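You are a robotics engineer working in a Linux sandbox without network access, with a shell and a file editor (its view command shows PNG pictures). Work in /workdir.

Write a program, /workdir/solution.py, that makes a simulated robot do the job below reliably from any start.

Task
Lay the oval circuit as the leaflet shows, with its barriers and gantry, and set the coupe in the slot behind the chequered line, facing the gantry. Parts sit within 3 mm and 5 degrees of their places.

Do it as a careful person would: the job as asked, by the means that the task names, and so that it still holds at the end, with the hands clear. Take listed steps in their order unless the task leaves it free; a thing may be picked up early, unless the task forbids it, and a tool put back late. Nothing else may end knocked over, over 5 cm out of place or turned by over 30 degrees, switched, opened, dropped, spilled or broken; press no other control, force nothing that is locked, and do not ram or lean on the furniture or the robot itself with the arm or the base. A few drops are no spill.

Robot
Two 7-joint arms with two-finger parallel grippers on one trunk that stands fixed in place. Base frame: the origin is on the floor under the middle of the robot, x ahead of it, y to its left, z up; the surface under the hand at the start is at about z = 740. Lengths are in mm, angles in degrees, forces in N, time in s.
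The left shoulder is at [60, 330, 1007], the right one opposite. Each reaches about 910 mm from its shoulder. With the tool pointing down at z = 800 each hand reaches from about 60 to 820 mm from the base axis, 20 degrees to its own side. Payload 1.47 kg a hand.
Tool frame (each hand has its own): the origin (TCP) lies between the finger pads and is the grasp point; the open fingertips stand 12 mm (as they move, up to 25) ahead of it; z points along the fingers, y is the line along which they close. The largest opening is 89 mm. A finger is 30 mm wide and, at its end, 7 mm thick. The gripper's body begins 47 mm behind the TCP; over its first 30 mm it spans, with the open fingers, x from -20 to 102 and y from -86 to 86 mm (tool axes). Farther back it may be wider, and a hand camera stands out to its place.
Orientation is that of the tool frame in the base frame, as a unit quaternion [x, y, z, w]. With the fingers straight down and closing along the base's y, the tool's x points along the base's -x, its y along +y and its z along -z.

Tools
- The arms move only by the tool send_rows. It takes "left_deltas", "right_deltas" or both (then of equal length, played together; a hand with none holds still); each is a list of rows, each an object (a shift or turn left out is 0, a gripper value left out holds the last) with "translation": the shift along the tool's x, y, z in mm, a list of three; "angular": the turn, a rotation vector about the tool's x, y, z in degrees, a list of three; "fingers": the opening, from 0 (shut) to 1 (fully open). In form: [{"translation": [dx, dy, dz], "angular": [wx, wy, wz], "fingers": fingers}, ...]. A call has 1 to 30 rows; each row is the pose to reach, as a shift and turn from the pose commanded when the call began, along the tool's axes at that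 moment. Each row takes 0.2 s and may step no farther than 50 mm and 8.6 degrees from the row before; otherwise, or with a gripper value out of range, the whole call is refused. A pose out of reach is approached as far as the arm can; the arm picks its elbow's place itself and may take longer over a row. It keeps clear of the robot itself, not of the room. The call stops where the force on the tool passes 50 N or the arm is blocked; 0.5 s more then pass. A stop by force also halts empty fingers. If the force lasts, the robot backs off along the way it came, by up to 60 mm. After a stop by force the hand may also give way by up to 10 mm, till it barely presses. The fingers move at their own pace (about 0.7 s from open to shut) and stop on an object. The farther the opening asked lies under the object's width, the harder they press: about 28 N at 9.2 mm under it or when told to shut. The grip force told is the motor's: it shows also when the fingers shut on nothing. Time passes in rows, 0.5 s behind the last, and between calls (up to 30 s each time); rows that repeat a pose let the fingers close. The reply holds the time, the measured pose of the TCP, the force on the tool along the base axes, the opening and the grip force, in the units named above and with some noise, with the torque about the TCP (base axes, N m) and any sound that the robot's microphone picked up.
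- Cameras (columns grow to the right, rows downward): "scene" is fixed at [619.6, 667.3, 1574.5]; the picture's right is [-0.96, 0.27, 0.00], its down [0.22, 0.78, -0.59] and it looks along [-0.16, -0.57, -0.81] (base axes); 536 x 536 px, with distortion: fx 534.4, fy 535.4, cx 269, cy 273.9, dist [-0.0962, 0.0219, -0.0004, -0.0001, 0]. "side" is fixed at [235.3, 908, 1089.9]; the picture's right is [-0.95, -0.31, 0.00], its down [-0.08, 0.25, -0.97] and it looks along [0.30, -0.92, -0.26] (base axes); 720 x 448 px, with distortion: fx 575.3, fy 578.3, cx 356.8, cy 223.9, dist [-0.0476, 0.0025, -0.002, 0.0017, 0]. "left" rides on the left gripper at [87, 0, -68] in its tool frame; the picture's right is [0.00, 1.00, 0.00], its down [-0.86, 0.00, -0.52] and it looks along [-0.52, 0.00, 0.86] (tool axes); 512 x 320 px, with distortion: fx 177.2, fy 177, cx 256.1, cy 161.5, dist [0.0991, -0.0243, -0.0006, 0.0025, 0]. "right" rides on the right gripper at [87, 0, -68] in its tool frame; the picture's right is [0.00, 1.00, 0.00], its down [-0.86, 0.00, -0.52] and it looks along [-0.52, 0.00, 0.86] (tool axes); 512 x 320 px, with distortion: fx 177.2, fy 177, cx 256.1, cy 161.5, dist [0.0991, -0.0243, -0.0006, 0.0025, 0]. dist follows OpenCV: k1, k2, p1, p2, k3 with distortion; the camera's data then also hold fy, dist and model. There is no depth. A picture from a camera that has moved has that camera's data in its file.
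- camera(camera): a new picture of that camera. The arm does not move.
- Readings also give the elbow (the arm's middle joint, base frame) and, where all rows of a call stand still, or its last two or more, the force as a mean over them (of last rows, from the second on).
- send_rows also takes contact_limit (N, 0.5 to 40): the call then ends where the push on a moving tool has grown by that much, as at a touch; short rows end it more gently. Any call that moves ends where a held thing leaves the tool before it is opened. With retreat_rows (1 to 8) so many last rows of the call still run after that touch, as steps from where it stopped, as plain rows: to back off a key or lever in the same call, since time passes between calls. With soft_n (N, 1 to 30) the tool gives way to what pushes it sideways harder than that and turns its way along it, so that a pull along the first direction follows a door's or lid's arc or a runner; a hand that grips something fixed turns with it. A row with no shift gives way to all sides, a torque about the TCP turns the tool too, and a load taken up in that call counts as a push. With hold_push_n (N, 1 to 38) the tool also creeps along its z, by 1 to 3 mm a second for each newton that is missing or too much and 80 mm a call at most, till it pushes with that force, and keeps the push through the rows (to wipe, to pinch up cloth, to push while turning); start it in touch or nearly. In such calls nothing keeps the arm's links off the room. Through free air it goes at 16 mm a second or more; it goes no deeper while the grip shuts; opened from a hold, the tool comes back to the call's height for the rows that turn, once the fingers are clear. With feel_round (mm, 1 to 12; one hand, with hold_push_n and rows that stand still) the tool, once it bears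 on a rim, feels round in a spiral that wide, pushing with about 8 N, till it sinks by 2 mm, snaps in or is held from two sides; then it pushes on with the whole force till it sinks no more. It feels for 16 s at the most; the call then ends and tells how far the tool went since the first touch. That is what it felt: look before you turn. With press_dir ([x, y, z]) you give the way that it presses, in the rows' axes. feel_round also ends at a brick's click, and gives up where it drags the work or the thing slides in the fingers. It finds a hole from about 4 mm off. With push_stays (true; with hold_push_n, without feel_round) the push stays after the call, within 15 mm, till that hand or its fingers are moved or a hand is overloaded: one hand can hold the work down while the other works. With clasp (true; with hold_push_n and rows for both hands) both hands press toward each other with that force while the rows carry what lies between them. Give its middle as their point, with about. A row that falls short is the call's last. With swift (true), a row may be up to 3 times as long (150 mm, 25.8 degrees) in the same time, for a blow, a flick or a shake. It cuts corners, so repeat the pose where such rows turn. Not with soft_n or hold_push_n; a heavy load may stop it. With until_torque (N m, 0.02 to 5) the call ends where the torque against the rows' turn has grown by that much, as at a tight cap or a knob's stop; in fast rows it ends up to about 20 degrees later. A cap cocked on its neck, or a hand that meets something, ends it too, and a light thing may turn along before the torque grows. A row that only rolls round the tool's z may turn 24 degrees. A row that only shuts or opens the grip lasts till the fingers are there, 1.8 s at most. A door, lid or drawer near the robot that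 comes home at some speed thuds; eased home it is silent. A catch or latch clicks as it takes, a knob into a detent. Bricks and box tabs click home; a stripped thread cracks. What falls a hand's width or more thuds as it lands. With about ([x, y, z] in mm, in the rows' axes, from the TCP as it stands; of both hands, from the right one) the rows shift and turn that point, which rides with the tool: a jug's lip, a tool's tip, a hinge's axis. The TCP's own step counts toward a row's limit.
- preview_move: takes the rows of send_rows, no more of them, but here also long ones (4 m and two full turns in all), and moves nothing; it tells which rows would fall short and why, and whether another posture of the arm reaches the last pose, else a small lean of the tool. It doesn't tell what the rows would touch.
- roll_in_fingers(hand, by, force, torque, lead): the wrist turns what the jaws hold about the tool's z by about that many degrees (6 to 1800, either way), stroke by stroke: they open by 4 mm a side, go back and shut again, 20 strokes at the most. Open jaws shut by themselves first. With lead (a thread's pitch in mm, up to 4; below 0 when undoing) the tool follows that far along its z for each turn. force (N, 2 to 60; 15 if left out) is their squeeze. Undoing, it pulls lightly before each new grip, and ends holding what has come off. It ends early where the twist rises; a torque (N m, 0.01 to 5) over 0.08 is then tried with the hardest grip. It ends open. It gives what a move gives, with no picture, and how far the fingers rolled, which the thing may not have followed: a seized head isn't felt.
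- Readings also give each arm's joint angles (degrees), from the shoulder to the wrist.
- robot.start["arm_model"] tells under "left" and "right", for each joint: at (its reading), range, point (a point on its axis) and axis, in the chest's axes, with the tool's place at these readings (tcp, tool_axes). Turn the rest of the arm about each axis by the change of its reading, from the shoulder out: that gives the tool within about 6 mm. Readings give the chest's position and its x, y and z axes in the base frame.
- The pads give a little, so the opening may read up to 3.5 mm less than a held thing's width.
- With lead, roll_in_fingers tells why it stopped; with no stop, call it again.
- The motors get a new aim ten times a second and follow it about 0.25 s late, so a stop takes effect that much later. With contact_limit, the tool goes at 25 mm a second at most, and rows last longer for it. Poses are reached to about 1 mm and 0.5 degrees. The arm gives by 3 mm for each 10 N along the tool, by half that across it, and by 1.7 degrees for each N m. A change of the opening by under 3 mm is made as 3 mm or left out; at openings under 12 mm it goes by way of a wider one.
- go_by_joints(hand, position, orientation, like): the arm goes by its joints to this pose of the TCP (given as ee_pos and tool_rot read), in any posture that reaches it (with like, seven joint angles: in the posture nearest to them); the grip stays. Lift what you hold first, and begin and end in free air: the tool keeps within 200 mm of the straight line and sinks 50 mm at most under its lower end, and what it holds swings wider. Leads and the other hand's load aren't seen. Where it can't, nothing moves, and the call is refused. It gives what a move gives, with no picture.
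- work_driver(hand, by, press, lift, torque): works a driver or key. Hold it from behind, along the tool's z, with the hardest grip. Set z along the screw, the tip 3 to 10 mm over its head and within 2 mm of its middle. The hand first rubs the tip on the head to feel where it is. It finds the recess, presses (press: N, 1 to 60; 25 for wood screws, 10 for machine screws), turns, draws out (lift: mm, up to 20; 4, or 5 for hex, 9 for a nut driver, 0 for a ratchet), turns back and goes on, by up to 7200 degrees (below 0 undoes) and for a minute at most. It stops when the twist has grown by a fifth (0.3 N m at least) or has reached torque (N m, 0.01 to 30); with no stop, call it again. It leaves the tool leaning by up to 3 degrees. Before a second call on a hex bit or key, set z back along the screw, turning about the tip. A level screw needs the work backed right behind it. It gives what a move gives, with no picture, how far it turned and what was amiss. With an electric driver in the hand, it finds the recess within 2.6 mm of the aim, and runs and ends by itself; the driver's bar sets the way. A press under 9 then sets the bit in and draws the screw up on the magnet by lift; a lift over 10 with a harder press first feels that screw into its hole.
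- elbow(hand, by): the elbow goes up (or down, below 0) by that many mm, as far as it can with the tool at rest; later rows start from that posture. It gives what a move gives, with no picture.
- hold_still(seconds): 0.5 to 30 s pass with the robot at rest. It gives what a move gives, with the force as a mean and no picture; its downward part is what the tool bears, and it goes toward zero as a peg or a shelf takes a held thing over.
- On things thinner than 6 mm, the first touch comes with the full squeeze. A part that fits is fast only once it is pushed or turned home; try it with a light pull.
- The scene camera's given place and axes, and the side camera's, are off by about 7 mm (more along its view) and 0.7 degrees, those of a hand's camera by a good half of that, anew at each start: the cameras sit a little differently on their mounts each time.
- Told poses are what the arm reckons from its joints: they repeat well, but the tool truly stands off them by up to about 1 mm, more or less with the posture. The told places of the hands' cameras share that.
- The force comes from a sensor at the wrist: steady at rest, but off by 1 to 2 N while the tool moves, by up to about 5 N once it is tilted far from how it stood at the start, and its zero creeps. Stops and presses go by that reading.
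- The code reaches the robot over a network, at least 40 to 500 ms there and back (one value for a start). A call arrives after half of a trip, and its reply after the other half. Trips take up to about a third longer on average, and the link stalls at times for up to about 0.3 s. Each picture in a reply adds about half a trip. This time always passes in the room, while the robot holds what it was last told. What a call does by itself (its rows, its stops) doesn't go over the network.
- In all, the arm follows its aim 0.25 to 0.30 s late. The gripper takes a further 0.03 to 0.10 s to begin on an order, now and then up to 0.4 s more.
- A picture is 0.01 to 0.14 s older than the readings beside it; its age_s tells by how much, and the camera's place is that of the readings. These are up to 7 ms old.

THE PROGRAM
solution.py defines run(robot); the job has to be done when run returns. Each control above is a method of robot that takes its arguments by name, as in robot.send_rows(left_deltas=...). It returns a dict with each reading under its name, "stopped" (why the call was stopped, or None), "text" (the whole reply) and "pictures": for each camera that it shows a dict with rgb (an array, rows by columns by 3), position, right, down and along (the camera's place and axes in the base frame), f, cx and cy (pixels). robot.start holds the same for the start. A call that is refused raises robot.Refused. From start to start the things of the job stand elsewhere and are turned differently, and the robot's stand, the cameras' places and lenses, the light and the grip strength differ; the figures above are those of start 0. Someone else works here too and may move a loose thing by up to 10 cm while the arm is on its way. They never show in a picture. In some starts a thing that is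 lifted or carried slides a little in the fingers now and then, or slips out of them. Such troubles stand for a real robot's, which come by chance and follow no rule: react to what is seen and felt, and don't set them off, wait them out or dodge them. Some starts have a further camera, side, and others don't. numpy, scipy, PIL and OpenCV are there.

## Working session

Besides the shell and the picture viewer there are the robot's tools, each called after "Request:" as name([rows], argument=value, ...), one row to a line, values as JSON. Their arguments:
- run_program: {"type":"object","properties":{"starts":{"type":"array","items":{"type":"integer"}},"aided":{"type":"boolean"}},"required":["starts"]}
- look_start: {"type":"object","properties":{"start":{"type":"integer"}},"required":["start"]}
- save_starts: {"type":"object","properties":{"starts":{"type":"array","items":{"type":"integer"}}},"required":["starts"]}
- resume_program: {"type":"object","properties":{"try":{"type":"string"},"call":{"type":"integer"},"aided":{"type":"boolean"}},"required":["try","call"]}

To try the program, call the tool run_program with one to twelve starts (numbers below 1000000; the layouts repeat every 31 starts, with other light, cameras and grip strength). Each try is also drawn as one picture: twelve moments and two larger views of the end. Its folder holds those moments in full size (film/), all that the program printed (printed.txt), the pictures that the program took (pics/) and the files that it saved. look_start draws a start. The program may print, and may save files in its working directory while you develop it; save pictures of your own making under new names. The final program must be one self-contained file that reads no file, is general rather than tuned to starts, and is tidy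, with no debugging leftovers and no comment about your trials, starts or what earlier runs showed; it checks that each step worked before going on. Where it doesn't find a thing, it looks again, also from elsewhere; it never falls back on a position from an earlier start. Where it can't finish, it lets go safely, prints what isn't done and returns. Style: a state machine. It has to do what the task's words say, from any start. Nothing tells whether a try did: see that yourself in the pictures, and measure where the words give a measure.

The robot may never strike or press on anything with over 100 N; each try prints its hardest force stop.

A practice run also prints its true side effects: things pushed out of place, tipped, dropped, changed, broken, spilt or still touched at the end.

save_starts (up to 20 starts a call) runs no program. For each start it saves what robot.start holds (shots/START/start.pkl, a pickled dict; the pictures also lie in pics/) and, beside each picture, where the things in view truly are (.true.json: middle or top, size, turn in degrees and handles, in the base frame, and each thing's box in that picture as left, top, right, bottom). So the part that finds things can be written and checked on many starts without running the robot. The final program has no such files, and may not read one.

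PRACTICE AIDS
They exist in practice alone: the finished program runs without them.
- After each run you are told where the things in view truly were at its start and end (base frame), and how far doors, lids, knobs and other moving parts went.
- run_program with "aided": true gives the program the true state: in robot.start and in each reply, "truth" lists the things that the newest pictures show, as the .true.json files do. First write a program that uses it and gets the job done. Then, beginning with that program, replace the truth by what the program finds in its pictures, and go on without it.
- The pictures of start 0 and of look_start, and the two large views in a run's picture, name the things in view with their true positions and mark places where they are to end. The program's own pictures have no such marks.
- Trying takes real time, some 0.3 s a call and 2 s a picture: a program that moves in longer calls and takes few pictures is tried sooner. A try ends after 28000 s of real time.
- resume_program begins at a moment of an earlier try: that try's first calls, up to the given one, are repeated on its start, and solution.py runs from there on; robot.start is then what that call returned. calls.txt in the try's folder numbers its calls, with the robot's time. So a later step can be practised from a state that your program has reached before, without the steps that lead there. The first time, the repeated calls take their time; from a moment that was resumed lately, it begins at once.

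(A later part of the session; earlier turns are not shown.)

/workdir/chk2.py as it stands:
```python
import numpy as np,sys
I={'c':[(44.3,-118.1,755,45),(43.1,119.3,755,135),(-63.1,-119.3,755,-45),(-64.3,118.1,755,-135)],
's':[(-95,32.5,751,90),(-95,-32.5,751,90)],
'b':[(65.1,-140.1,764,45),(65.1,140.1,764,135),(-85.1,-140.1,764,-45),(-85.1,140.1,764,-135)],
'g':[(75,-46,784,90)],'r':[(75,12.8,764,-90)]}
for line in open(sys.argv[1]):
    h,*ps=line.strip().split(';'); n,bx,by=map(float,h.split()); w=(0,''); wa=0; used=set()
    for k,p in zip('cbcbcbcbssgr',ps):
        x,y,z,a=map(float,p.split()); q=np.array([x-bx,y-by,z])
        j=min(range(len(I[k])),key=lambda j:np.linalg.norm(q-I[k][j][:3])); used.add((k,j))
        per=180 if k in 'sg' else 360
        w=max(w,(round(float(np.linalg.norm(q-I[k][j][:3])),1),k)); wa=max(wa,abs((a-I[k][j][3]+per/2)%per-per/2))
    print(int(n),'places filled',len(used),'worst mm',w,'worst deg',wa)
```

Request:
run_program(starts=[261,262,263,264,265,266,267,268,269,270,271,272], aided=false)

```text
start 261: the program ran to its end; ended at 550 s after 356 calls; force stops 0; side effects: none; picture: runs/033_start261/film.png
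truly, at the start (base frame, mm): curved track piece middle [436.0, -219.0, 755.0], turned -104.0 degrees; crash barrier middle [708.0, -81.0, 754.0], turned 80.0 degrees; curved track piece middle [453.0, 463.0, 755.0], turned -100.0 degrees; crash barrier middle [730.0, 265.0, 754.0], turned -90.0 degrees; curved track piece middle [579.0, -270.0, 755.0], turned -75.0 degrees; crash barrier middle [731.0, -260.0, 754.0], turned -90.0 degrees; curved track piece middle [587.0, 408.0, 755.0], turned 86.0 degrees; crash barrier middle [730.0, 410.0, 754.0], turned -90.0 degrees; short track piece middle [525.0, 236.0, 751.0], turned -85.0 degrees; short track piece middle [518.0, 56.0, 751.0], turned 126.0 degrees; start gantry middle [680.0, 379.0, 774.0], turned -31.0 degrees; racing coupe middle [665.0, -291.0, 759.0], turned -90.0 degrees; circuit work board middle [590.0, 75.0, 745.0], turned -90.0 degrees; terminal track middle [682.0, 75.0, 758.0], turned -90.0 degrees
truly, at the end (base frame, mm): curved track piece middle [528.0, -43.0, 755.0], turned -45.0 degrees; crash barrier middle [655.0, -65.0, 764.0], turned 45.0 degrees; curved track piece middle [526.0, 193.0, 755.0], turned -135.0 degrees; crash barrier middle [655.0, 215.0, 764.0], turned 135.0 degrees; curved track piece middle [634.0, -42.0, 755.0], turned 45.0 degrees; crash barrier middle [506.0, -64.0, 764.0], turned -45.0 degrees; curved track piece middle [632.0, 194.0, 755.0], turned 135.0 degrees; crash barrier middle [505.0, 215.0, 764.0], turned -135.0 degrees; short track piece middle [495.0, 43.0, 751.0], turned 90.0 degrees; short track piece middle [495.0, 108.0, 751.0], turned 90.0 degrees; start gantry middle [665.0, 29.0, 784.0], turned -90.0 degrees; racing coupe middle [666.0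, 87.0, 764.0], turned -90.0 degrees
The circuit is laid and the coupe is in its slot.

start 262: the program ran to its end; ended at 556 s after 355 calls; force stops 0; side effects: none; picture: runs/033_start262/film.png
truly, at the start (base frame, mm): curved track piece middle [486.0, 53.0, 755.0], turned -64.0 degrees; crash barrier middle [681.0, -115.0, 754.0], turned -90.0 degrees; curved track piece middle [412.0, 422.0, 755.0], turned 96.0 degrees; crash barrier middle [675.0, 216.0, 754.0], turned 75.0 degrees; curved track piece middle [437.0, -268.0, 755.0], turned 59.0 degrees; crash barrier middle [681.0, -260.0, 754.0], turned -90.0 degrees; curved track piece middle [521.0, 389.0, 755.0], turned -90.0 degrees; crash barrier middle [681.0, 410.0, 754.0], turned -90.0 degrees; short track piece middle [544.0, 217.0, 751.0], turned 153.0 degrees; short track piece middle [519.0, -115.0, 751.0], turned -1.0 degrees; start gantry middle [611.0, 407.0, 774.0], turned -52.0 degrees; racing coupe middle [615.0, -291.0, 759.0], turned -90.0 degrees; circuit work board middle [540.0, 75.0, 745.0], turned -90.0 degrees
truly, at the end (base frame, mm): curved track piece middle [584.0, -42.0, 755.0], turned 45.0 degrees; crash barrier middle [456.0, 215.0, 764.0], turned -135.0 degrees; curved track piece middle [583.0, 194.0, 755.0], turned 135.0 degrees; crash barrier middle [605.0, -65.0, 764.0], turned 45.0 degrees; curved track piece middle [478.0, -44.0, 755.0], turned -45.0 degrees; crash barrier middle [456.0, -65.0, 764.0], turned -45.0 degrees; curved track piece middle [477.0, 192.0, 755.0], turned -135.0 degrees; crash barrier middle [605.0, 214.0, 764.0], turned 135.0 degrees; short track piece middle [446.0, 107.0, 751.0], turned -90.0 degrees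; short track piece middle [445.0, 42.0, 751.0], turned 90.0 degrees; start gantry middle [615.0, 29.0, 784.0], turned -90.0 degrees; racing coupe middle [616.0, 88.0, 764.0], turned -90.0 degrees
The circuit is laid and the coupe is in its slot.

start 263: the program ran to its end; ended at 567 s after 352 calls; force stops 0; side effects: none; picture: runs/033_start263/film.png
truly, at the start (base frame, mm): curved track piece middle [475.0, -391.0, 755.0], turned -90.0 degrees; crash barrier middle [711.0, -226.0, 754.0], turned -133.0 degrees; curved track piece middle [455.0, 311.0, 755.0], turned -90.0 degrees; crash barrier middle [731.0, 78.0, 754.0], turned -90.0 degrees; curved track piece middle [476.0, -138.0, 755.0], turned -158.0 degrees; crash barrier middle [728.0, -480.0, 754.0], turned -58.0 degrees; curved track piece middle [516.0, 105.0, 755.0], turned 133.0 degrees; crash barrier middle [735.0, 321.0, 754.0], turned -157.0 degrees; short track piece middle [749.0, 222.0, 751.0], turned -99.0 degrees; short track piece middle [574.0, -429.0, 751.0], turned -163.0 degrees; start gantry middle [665.0, 290.0, 774.0], turned 0.0 degrees; racing coupe middle [665.0, -441.0, 759.0], turned -90.0 degrees; circuit work board middle [590.0, -75.0, 745.0], turned -90.0 degrees
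truly, at the end (base frame, mm): curved track piece middle [528.0, -193.0, 755.0], turned -45.0 degrees; crash barrier middle [656.0, -214.0, 764.0], turned 45.0 degrees; curved track piece middle [527.0, 43.0, 755.0], turned -135.0 degrees; crash barrier middle [506.0, 65.0, 764.0], turned -135.0 degrees; curved track piece middle [634.0, 44.0, 755.0], turned 135.0 degrees; crash barrier middle [506.0, -215.0, 764.0], turned -45.0 degrees; curved track piece middle [634.0, -192.0, 755.0], turned 45.0 degrees; crash barrier middle [656.0, 64.0, 764.0], turned 135.0 degrees; short track piece middle [496.0, -42.0, 751.0], turned -90.0 degrees; short track piece middle [495.0, -107.0, 751.0], turned -90.0 degrees; start gantry middle [666.0, -121.0, 784.0], turned -90.0 degrees; racing coupe middle [665.0, -63.0, 764.0], turned -90.0 degrees; circuit work board middle [590.0, -75.0, 745.0], turned -90.0 degrees
A barrier slipped out of the fingers.
A coupe slipped out of the fingers.
The circuit is laid and the coupe is in its slot.

start 264: the program ran to its end; ended at 831 s after 469 calls; force stops 0; side effects: none; picture: runs/033_start264/film.png
truly, at the start (base frame, mm): curved track piece middle [413.0, -451.0, 755.0], turned 44.0 degrees; crash barrier middle [681.0, -265.0, 754.0], turned -90.0 degrees; curved track piece middle [455.0, 246.0, 755.0], turned -17.0 degrees; crash barrier middle [681.0, 115.0, 754.0], turned -90.0 degrees; curved track piece middle [557.0, -334.0, 755.0], turned 86.0 degrees; crash barrier middle [693.0, -477.0, 754.0], turned -97.0 degrees; curved track piece middle [484.0, 34.0, 755.0], turned 91.0 degrees; crash barrier middle [674.0, 310.0, 754.0], turned -77.0 degrees; short track piece middle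 [581.0, 107.0, 751.0], turned -119.0 degrees; short track piece middle [398.0, -164.0, 751.0], turned 85.0 degrees; start gantry middle [615.0, 290.0, 774.0], turned 0.0 degrees; racing coupe middle [630.0, -502.0, 754.0], turned 62.0 degrees; circuit work board middle [540.0, -75.0, 745.0], turned -90.0 degrees; terminal track middle [632.0, -75.0, 758.0], turned -90.0 degrees
truly, at the end (base frame, mm): curved track piece middle [477.0, -194.0, 755.0], turned -44.0 degrees; crash barrier middle [605.0, -215.0, 764.0], turned 44.0 degrees; curved track piece middle [477.0, 42.0, 755.0], turned -135.0 degrees; crash barrier middle [606.0, 65.0, 764.0], turned 135.0 degrees; curved track piece middle [584.0, -193.0, 755.0], turned 45.0 degrees; crash barrier middle [456.0, -215.0, 764.0], turned -44.0 degrees; curved track piece middle [583.0, 44.0, 755.0], turned 135.0 degrees; crash barrier middle [456.0, 64.0, 764.0], turned -135.0 degrees; short track piece middle [445.0, -44.0, 751.0], turned -90.0 degrees; short track piece middle [445.0, -108.0, 751.0], turned 90.0 degrees; start gantry middle [616.0, -121.0, 784.0], turned -90.0 degrees; racing coupe middle [616.0, -63.0, 764.0], turned -90.0 degrees; circuit work board middle [540.0, -75.0, 745.0], turned -90.0 degrees; terminal track middle [633.0, -75.0, 758.0], turned -90.0 degrees
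Setback with a short straight: it did not go in
The circuit is laid and the coupe is in its slot.

start 265: the program ran to its end; ended at 819 s after 416 calls; force stops 0; side effects: none; picture: runs/033_start265/film.png
truly, at the start (base frame, mm): curved track piece middle [495.0, -80.0, 755.0], turned 101.0 degrees; crash barrier middle [794.0, -127.0, 754.0], turned -162.0 degrees; curved track piece middle [491.0, 426.0, 755.0], turned -78.0 degrees; crash barrier middle [781.0, 315.0, 754.0], turned -90.0 degrees; curved track piece middle [558.0, -308.0, 755.0], turned -128.0 degrees; crash barrier middle [777.0, -273.0, 754.0], turned 83.0 degrees; curved track piece middle [621.0, 439.0, 755.0], turned -90.0 degrees; crash barrier middle [773.0, 474.0, 754.0], turned -64.0 degrees; short track piece middle [709.0, 266.0, 751.0], turned 23.0 degrees; short track piece middle [694.0, -27.0, 751.0], turned 123.0 degrees; start gantry middle [715.0, 490.0, 774.0], turned 0.0 degrees; racing coupe middle [715.0, -241.0, 759.0], turned -90.0 degrees; circuit work board middle [640.0, 125.0, 745.0], turned -90.0 degrees
truly, at the end (base frame, mm): curved track piece middle [683.0, 8.0, 755.0], turned 45.0 degrees; crash barrier middle [555.0, -14.0, 764.0], turned -46.0 degrees; curved track piece middle [577.0, 7.0, 755.0], turned -45.0 degrees; crash barrier middle [705.0, 265.0, 764.0], turned 135.0 degrees; curved track piece middle [577.0, 243.0, 755.0], turned -135.0 degrees; crash barrier middle [704.0, -14.0, 764.0], turned 45.0 degrees; curved track piece middle [683.0, 244.0, 755.0], turned 135.0 degrees; crash barrier middle [556.0, 265.0, 764.0], turned -135.0 degrees; short track piece middle [546.0, 158.0, 751.0], turned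 -90.0 degrees; short track piece middle [545.0, 93.0, 751.0], turned 90.0 degrees; start gantry middle [715.0, 79.0, 784.0], turned -90.0 degrees; racing coupe middle [715.0, 138.0, 764.0], turned -90.0 degrees
A curve slipped out of the fingers.
The circuit is laid and the coupe is in its slot.

start 266: the program ran to its end; ended at 590 s after 378 calls; force stops 0; side effects: none; picture: runs/033_start266/film.png
truly, at the start (base frame, mm): curved track piece middle [340.0, -218.0, 755.0], turned -77.0 degrees; crash barrier middle [631.0, -215.0, 754.0], turned -90.0 degrees; curved track piece middle [364.0, 315.0, 755.0], turned -60.0 degrees; crash barrier middle [630.0, 165.0, 754.0], turned -90.0 degrees; curved track piece middle [471.0, -341.0, 755.0], turned -90.0 degrees; crash barrier middle [631.0, -360.0, 754.0], turned -90.0 degrees; curved track piece middle [437.0, -21.0, 755.0], turned 14.0 degrees; crash barrier middle [630.0, 310.0, 754.0], turned -90.0 degrees; short track piece middle [382.0, 139.0, 751.0], turned -123.0 degrees; short track piece middle [564.0, -207.0, 751.0], turned 13.0 degrees; start gantry middle [549.0, 294.0, 774.0], turned -167.0 degrees; racing coupe middle [562.0, -354.0, 759.0], turned -144.0 degrees; circuit work board middle [490.0, -25.0, 745.0], turned -90.0 degrees; terminal track middle [582.0, -25.0, 758.0], turned -90.0 degrees; circuit leaflet middle [791.0, 9.0, 873.0], turned -96.0 degrees
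truly, at the end (base frame, mm): curved track piece middle [428.0, -144.0, 755.0], turned -45.0 degrees; crash barrier middle [556.0, -164.0, 764.0], turned 45.0 degrees; curved track piece middle [533.0, 94.0, 755.0], turned 135.0 degrees; crash barrier middle [555.0, 114.0, 764.0], turned 135.0 degrees; curved track piece middle [427.0, 92.0, 755.0], turned -134.0 degrees; crash barrier middle [405.0, -165.0, 764.0], turned -45.0 degrees; curved track piece middle [534.0, -142.0, 755.0], turned 45.0 degrees; crash barrier middle [406.0, 114.0, 764.0], turned -134.0 degrees; short track piece middle [396.0, 7.0, 751.0], turned 90.0 degrees; short track piece middle [396.0, -58.0, 751.0], turned 90.0 degrees; start gantry middle [565.0, -71.0, 784.0], turned -90.0 degrees; racing coupe middle [565.0, -12.0, 764.0], turned -90.0 degrees; circuit work board middle [490.0, -25.0, 745.0], turned -90.0 degrees
A barrier slipped out of the fingers.
The circuit is laid and the coupe is in its slot.

start 267: the program ran to its end; ended at 476 s after 314 calls; force stops 0; side effects: none; picture: runs/033_start267/film.png
truly, at the start (base frame, mm): curved track piece middle [475.0, -341.0, 755.0], turned -90.0 degrees; crash barrier middle [731.0, -215.0, 754.0], turned -90.0 degrees; curved track piece middle [518.0, 343.0, 755.0], turned -103.0 degrees; crash barrier middle [730.0, 165.0, 754.0], turned -90.0 degrees; curved track piece middle [571.0, -341.0, 755.0], turned -90.0 degrees; crash barrier middle [747.0, -412.0, 754.0], turned 115.0 degrees; curved track piece middle [522.0, 100.0, 755.0], turned 77.0 degrees; crash barrier middle [730.0, 310.0, 754.0], turned -90.0 degrees; short track piece middle [644.0, 257.0, 751.0], turned -63.0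 degrees; short track piece middle [439.0, -185.0, 751.0], turned 62.0 degrees; start gantry middle [680.0, 360.0, 774.0], turned -21.0 degrees; racing coupe middle [665.0, -391.0, 759.0], turned -90.0 degrees; circuit work board middle [590.0, -25.0, 745.0], turned -90.0 degrees; terminal track middle [682.0, -25.0, 758.0], turned -90.0 degrees
truly, at the end (base frame, mm): curved track piece middle [526.0, 93.0, 755.0], turned -135.0 degrees; crash barrier middle [655.0, -165.0, 764.0], turned 45.0 degrees; curved track piece middle [632.0, 94.0, 755.0], turned 135.0 degrees; crash barrier middle [505.0, 115.0, 764.0], turned -135.0 degrees; curved track piece middle [528.0, -143.0, 755.0], turned -45.0 degrees; crash barrier middle [506.0, -165.0, 764.0], turned -45.0 degrees; curved track piece middle [634.0, -142.0, 755.0], turned 45.0 degrees; crash barrier middle [655.0, 115.0, 764.0], turned 134.0 degrees; short track piece middle [495.0, 8.0, 751.0], turned -90.0 degrees; short track piece middle [496.0, -57.0, 751.0], turned 90.0 degrees; start gantry middle [665.0, -71.0, 784.0], turned -90.0 degrees; racing coupe middle [665.0, -13.0, 764.0], turned -90.0 degrees
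The circuit is laid and the coupe is in its slot.

start 268: the program ran to its end; ended at 581 s after 360 calls; force stops 0; side effects: none; picture: runs/033_start268/film.png
truly, at the start (base frame, mm): curved track piece middle [346.0, -208.0, 755.0], turned -69.0 degrees; crash barrier middle [631.0, -115.0, 754.0], turned -90.0 degrees; curved track piece middle [361.0, 69.0, 755.0], turned 104.0 degrees; crash barrier middle [630.0, 265.0, 754.0], turned -90.0 degrees; curved track piece middle [471.0, -241.0, 755.0], turned -90.0 degrees; crash barrier middle [644.0, -290.0, 753.0], turned 140.0 degrees; curved track piece middle [402.0, 447.0, 755.0], turned -175.0 degrees; crash barrier middle [644.0, 451.0, 754.0], turned -153.0 degrees; short track piece middle [359.0, 290.0, 751.0], turned -149.0 degrees; short track piece middle [543.0, -103.0, 751.0], turned -148.0 degrees; start gantry middle [565.0, 440.0, 774.0], turned 0.0 degrees; racing coupe middle [565.0, -291.0, 759.0], turned -90.0 degrees; circuit work board middle [490.0, 75.0, 745.0], turned -90.0 degrees; terminal track middle [582.0, 75.0, 758.0], turned -90.0 degrees; circuit leaflet middle [789.0, 84.0, 873.0], turned -93.0 degrees
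truly, at the end (base frame, mm): curved track piece middle [428.0, -44.0, 755.0], turned -45.0 degrees; crash barrier middle [555.0, -64.0, 764.0], turned 45.0 degrees; curved track piece middle [534.0, -42.0, 755.0], turned 45.0 degrees; crash barrier middle [556.0, 214.0, 764.0], turned 135.0 degrees; curved track piece middle [426.0, 192.0, 755.0], turned -135.0 degrees; crash barrier middle [405.0, 214.0, 764.0], turned -135.0 degrees; curved track piece middle [533.0, 194.0, 755.0], turned 135.0 degrees; crash barrier middle [406.0, -66.0, 764.0], turned -45.0 degrees; short track piece middle [395.0, 107.0, 751.0], turned -90.0 degrees; short track piece middle [395.0, 42.0, 751.0], turned -90.0 degrees; start gantry middle [565.0, 28.0, 784.0], turned -90.0 degrees; racing coupe middle [564.0, 88.0, 764.0], turned -90.0 degrees
The circuit is laid and the coupe is in its slot.

start 269: the program ran to its end; ended at 550 s after 327 calls; force stops 0; side effects: none; picture: runs/033_start269/film.png
truly, at the start (base frame, mm): curved track piece middle [475.0, -241.0, 755.0], turned -90.0 degrees; crash barrier middle [731.0, -115.0, 754.0], turned -90.0 degrees; curved track piece middle [443.0, 472.0, 755.0], turned 98.0 degrees; crash barrier middle [730.0, 265.0, 754.0], turned -90.0 degrees; curved track piece middle [522.0, -32.0, 755.0], turned -74.0 degrees; crash barrier middle [731.0, -260.0, 754.0], turned -90.0 degrees; curved track piece middle [485.0, 272.0, 755.0], turned -54.0 degrees; crash barrier middle [730.0, 410.0, 754.0], turned -90.0 degrees; short track piece middle [645.0, 342.0, 751.0], turned -7.0 degrees; short track piece middle [565.0, -277.0, 751.0], turned 100.0 degrees; start gantry middle [665.0, 440.0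, 774.0], turned 0.0 degrees; racing coupe middle [665.0, -291.0, 759.0], turned -90.0 degrees; circuit work board middle [590.0, 75.0, 745.0], turned -90.0 degrees
truly, at the end (base frame, mm): curved track piece middle [527.0, -44.0, 755.0], turned -45.0 degrees; crash barrier middle [506.0, 214.0, 764.0], turned -135.0 degrees; curved track piece middle [527.0, 192.0, 755.0], turned -135.0 degrees; crash barrier middle [656.0, 215.0, 764.0], turned 135.0 degrees; curved track piece middle [634.0, -42.0, 755.0], turned 45.0 degrees; crash barrier middle [655.0, -64.0, 764.0], turned 45.0 degrees; curved track piece middle [633.0, 194.0, 755.0], turned 135.0 degrees; crash barrier middle [505.0, -65.0, 764.0], turned -45.0 degrees; short track piece middle [495.0, 107.0, 751.0], turned -90.0 degrees; short track piece middle [495.0, 42.0, 751.0], turned 90.0 degrees; start gantry middle [665.0, 29.0, 784.0], turned -90.0 degrees; racing coupe middle [666.0, 88.0, 764.0], turned -89.0 degrees
The circuit is laid and the coupe is in its slot.

start 270: the program ran to its end; ended at 552 s after 359 calls; force stops 0; side effects: none; picture: runs/033_start270/film.png
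truly, at the start (base frame, mm): curved track piece middle [563.0, -482.0, 755.0], turned 91.0 degrees; crash barrier middle [731.0, -265.0, 754.0], turned -90.0 degrees; curved track piece middle [475.0, 239.0, 755.0], turned -90.0 degrees; crash barrier middle [731.0, 115.0, 754.0], turned -90.0 degrees; curved track piece middle [520.0, -151.0, 755.0], turned 53.0 degrees; crash barrier middle [731.0, -410.0, 754.0], turned -90.0 degrees; curved track piece middle [571.0, 239.0, 755.0], turned -90.0 degrees; crash barrier middle [731.0, 260.0, 754.0], turned -90.0 degrees; short track piece middle [555.0, 91.0, 751.0], turned 15.0 degrees; short track piece middle [667.0, -269.0, 751.0], turned 71.0 degrees; start gantry middle [677.0, 248.0, 774.0], turned 175.0 degrees; racing coupe middle [665.0, -441.0, 759.0], turned -90.0 degrees; circuit work board middle [590.0, -75.0, 745.0], turned -90.0 degrees; terminal track middle [682.0, -75.0, 758.0], turned -90.0 degrees; circuit leaflet middle [872.0, -90.0, 873.0], turned -89.0 degrees
truly, at the end (base frame, mm): curved track piece middle [528.0, -195.0, 755.0], turned -45.0 degrees; crash barrier middle [655.0, -214.0, 764.0], turned 45.0 degrees; curved track piece middle [526.0, 42.0, 755.0], turned -135.0 degrees; crash barrier middle [656.0, 64.0, 764.0], turned 135.0 degrees; curved track piece middle [634.0, -192.0, 755.0], turned 45.0 degrees; crash barrier middle [506.0, -216.0, 764.0], turned -45.0 degrees; curved track piece middle [633.0, 43.0, 755.0], turned 135.0 degrees; crash barrier middle [505.0, 64.0, 764.0], turned -135.0 degrees; short track piece middle [496.0, -43.0, 751.0], turned 90.0 degrees; short track piece middle [495.0, -108.0, 751.0], turned -91.0 degrees; start gantry middle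 [665.0, -121.0, 784.0], turned 90.0 degrees; racing coupe middle [666.0, -62.0, 764.0], turned -90.0 degrees; circuit work board middle [590.0, -75.0, 745.0], turned -90.0 degrees
The circuit is laid and the coupe is in its slot.

start 271: the program ran to its end; ended at 687 s after 380 calls; force stops 0; side effects: none; picture: runs/033_start271/film.png
truly, at the start (base frame, mm): curved track piece middle [504.0, -464.0, 755.0], turned 82.0 degrees; crash barrier middle [781.0, -265.0, 754.0], turned -90.0 degrees; curved track piece middle [525.0, 239.0, 755.0], turned -90.0 degrees; crash barrier middle [762.0, 182.0, 754.0], turned 102.0 degrees; curved track piece middle [529.0, -179.0, 755.0], turned 78.0 degrees; crash barrier middle [781.0, -410.0, 754.0], turned -90.0 degrees; curved track piece middle [621.0, 239.0, 755.0], turned -90.0 degrees; crash barrier middle [783.0, 314.0, 754.0], turned 36.0 degrees; short track piece middle [586.0, 59.0, 751.0], turned 149.0 degrees; short track piece middle [688.0, -341.0, 751.0], turned -103.0 degrees; start gantry middle [715.0, 290.0, 774.0], turned 0.0 degrees; racing coupe middle [715.0, -441.0, 759.0], turned -90.0 degrees
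truly, at the end (base frame, mm): curved track piece middle [578.0, -195.0, 755.0], turned -44.0 degrees; crash barrier middle [706.0, -215.0, 764.0], turned 45.0 degrees; curved track piece middle [577.0, 43.0, 755.0], turned -135.0 degrees; crash barrier middle [706.0, 65.0, 764.0], turned 135.0 degrees; curved track piece middle [684.0, -193.0, 755.0], turned 45.0 degrees; crash barrier middle [555.0, -216.0, 764.0], turned -45.0 degrees; curved track piece middle [683.0, 44.0, 755.0], turned 135.0 degrees; crash barrier middle [556.0, 65.0, 764.0], turned -135.0 degrees; short track piece middle [545.0, -43.0, 751.0], turned 89.0 degrees; short track piece middle [544.0, -108.0, 751.0], turned -90.0 degrees; start gantry middle [716.0, -121.0, 784.0], turned 90.0 degrees; racing coupe middle [716.0, -61.0, 764.0], turned -89.0 degrees
A curve slipped out of the fingers.
The circuit is laid and the coupe is in its slot.

start 272: the program ran to its end; ended at 626 s after 377 calls; force stops 0; side effects: none; picture: runs/033_start272/film.png
truly, at the start (base frame, mm): curved track piece middle [569.0, -283.0, 755.0], turned 49.0 degrees; crash barrier middle [782.0, -138.0, 754.0], turned -87.0 degrees; curved track piece middle [554.0, 486.0, 755.0], turned 117.0 degrees; crash barrier middle [781.0, 265.0, 754.0], turned -90.0 degrees; curved track piece middle [545.0, -25.0, 755.0], turned -111.0 degrees; crash barrier middle [781.0, -260.0, 754.0], turned -90.0 degrees; curved track piece middle [589.0, 145.0, 755.0], turned -2.0 degrees; crash barrier middle [778.0, 420.0, 754.0], turned -79.0 degrees; short track piece middle [694.0, 238.0, 751.0], turned -159.0 degrees; short track piece middle [715.0, -180.0, 751.0], turned -90.0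 degrees; start gantry middle [704.0, 401.0, 774.0], turned 101.0 degrees; racing coupe middle [715.0, -291.0, 759.0], turned -90.0 degrees
truly, at the end (base frame, mm): curved track piece middle [577.0, -43.0, 755.0], turned -45.0 degrees; crash barrier middle [555.0, -64.0, 764.0], turned -45.0 degrees; curved track piece middle [577.0, 193.0, 755.0], turned -135.0 degrees; crash barrier middle [706.0, 214.0, 764.0], turned 135.0 degrees; curved track piece middle [684.0, -42.0, 755.0], turned 45.0 degrees; crash barrier middle [705.0, -64.0, 764.0], turned 45.0 degrees; curved track piece middle [684.0, 194.0, 755.0], turned 135.0 degrees; crash barrier middle [556.0, 215.0, 764.0], turned -135.0 degrees; short track piece middle [546.0, 107.0, 751.0], turned -90.0 degrees; short track piece middle [546.0, 43.0, 751.0], turned -90.0 degrees; start gantry middle [716.0, 30.0, 784.0], turned 90.0 degrees; racing coupe middle [716.0, 88.0, 764.0], turned -90.0 degrees
A short straight slipped out of the fingers.
A barrier slipped out of the fingers.
The circuit is laid and the coupe is in its slot.
```

```bash
cd /workdir; cat > e33.txt <<'E'
261 590 75;528 -43 755 -45;655 -65 764 45;526 193 755 -135;655 215 764 135;634 -42 755 45;506 -64 764 -45;632 194 755 135;505 215 764 -135;495 43 751 90;495 108 751 90;665 29 784 -90;666 87 764 -90
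262 540 75;584 -42 755 45;456 215 764 -135;583 194 755 135;605 -65 764 45;478 -44 755 -45;456 -65 764 -45;477 192 755 -135;605 214 764 135;446 107 751 -90;445 42 751 90;615 29 784 -90;616 88 764 -90
263 590 -75;528 -193 755 -45;656 -214 764 45;527 43 755 -135;506 65 764 -135;634 44 755 135;506 -215 764 -45;634 -192 755 45;656 64 764 135;496 -42 751 -90;495 -107 751 -90;666 -121 784 -90;665 -63 764 -90
264 540 -75;477 -194 755 -44;605 -215 764 44;477 42 755 -135;606 65 764 135;584 -193 755 45;456 -215 764 -44;583 44 755 135;456 64 764 -135;445 -44 751 -90;445 -108 751 90;616 -121 784 -90;616 -63 764 -90
265 640 125;683 8 755 45;555 -14 764 -46;577 7 755 -45;705 265 764 135;577 243 755 -135;704 -14 764 45;683 244 755 135;556 265 764 -135;546 158 751 -90;545 93 751 90;715 79 784 -90;715 138 764 -90
266 490 -25;428 -144 755 -45;556 -164 764 45;533 94 755 135;555 114 764 135;427 92 755 -134;405 -165 764 -45;534 -142 755 45;406 114 764 -134;396 7 751 90;396 -58 751 90;565 -71 784 -90;565 -12 764 -90
267 590 -25;526 93 755 -135;655 -165 764 45;632 94 755 135;505 115 764 -135;528 -143 755 -45;506 -165 764 -45;634 -142 755 45;655 115 764 134;495 8 751 -90;496 -57 751 90;665 -71 784 -90;665 -13 764 -90
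268 490 75;428 -44 755 -45;555 -64 764 45;534 -42 755 45;556 214 764 135;426 192 755 -135;405 214 764 -135;533 194 755 135;406 -66 764 -45;395 107 751 -90;395 42 751 -90;565 28 784 -90;564 88 764 -90
269 590 75;527 -44 755 -45;506 214 764 -135;527 192 755 -135;656 215 764 135;634 -42 755 45;655 -64 764 45;633 194 755 135;505 -65 764 -45;495 107 751 -90;495 42 751 90;665 29 784 -90;666 88 764 -89
270 590 -75;528 -195 755 -45;655 -214 764 45;526 42 755 -135;656 64 764 135;634 -192 755 45;506 -216 764 -45;633 43 755 135;505 64 764 -135;496 -43 751 90;495 -108 751 -91;665 -121 784 90;666 -62 764 -90
271 640 -75;578 -195 755 -44;706 -215 764 45;577 43 755 -135;706 65 764 135;684 -193 755 45;555 -216 764 -45;683 44 755 135;556 65 764 -135;545 -43 751 89;544 -108 751 -90;716 -121 784 90;716 -61 764 -89
272 640 75;577 -43 755 -45;555 -64 764 -45;577 193 755 -135;706 214 764 135;684 -42 755 45;705 -64 764 45;684 194 755 135;556 215 764 -135;546 107 751 -90;546 43 751 -90;716 30 784 90;716 88 764 -90
E
python chk2.py e33.txt; cmp solution.py runs/033_start272/solution.py && echo same; grep -n "open(\|pickle\|truth\|# dev\|DEBUG" solution.py | grep -v "arm.open\|def open"; cat runs/033_start*/printed.txt | sort | uniq -c
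```

```text
261 places filled 12 worst mm (1.7, 'c') worst deg 0
262 places filled 12 worst mm (1.7, 'c') worst deg 0
263 places filled 12 worst mm (1.7, 'c') worst deg 0
264 places filled 12 worst mm (1.7, 'c') worst deg 1.0
265 places filled 12 worst mm (1.7, 'c') worst deg 1.0
266 places filled 12 worst mm (1.7, 'c') worst deg 1.0
267 places filled 12 worst mm (1.7, 'c') worst deg 1.0
268 places filled 12 worst mm (1.4, 'b') worst deg 0
269 places filled 12 worst mm (1.7, 'c') worst deg 1.0
270 places filled 12 worst mm (1.4, 'b') worst deg 1.0
271 places filled 12 worst mm (1.6, 'r') worst deg 1.0
272 places filled 12 worst mm (1.4, 'g') worst deg 0
same
      3 A barrier slipped out of the fingers.
      1 A coupe slipped out of the fingers.
      2 A curve slipped out of the fingers.
      1 A short straight slipped out of the fingers.
      1 Setback with a short straight: it did not go in
     12 The circuit is laid and the coupe is in its slot.
```

View /workdir/runs/033_start264/film.png

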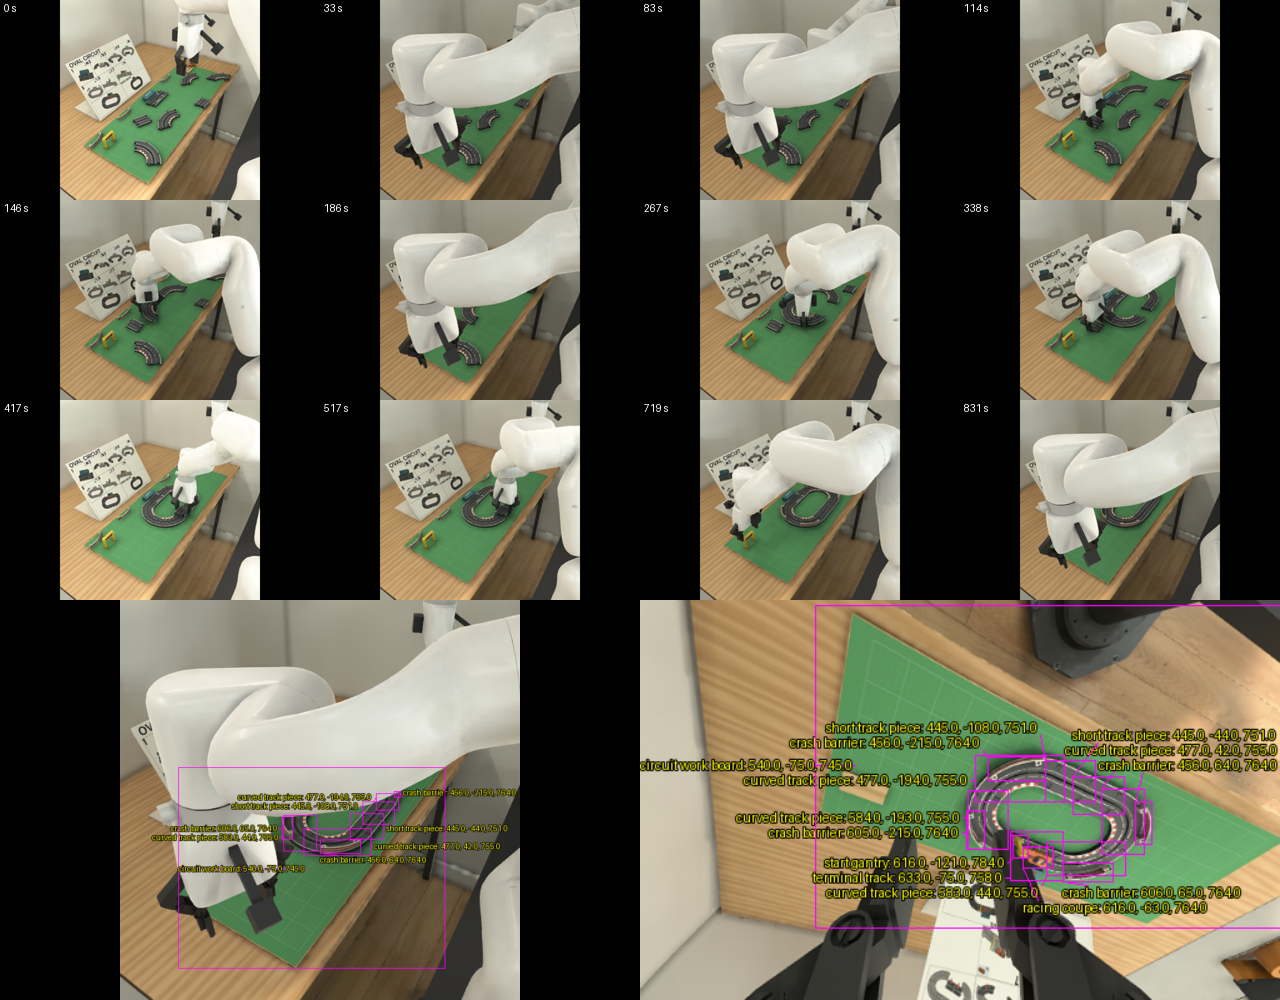

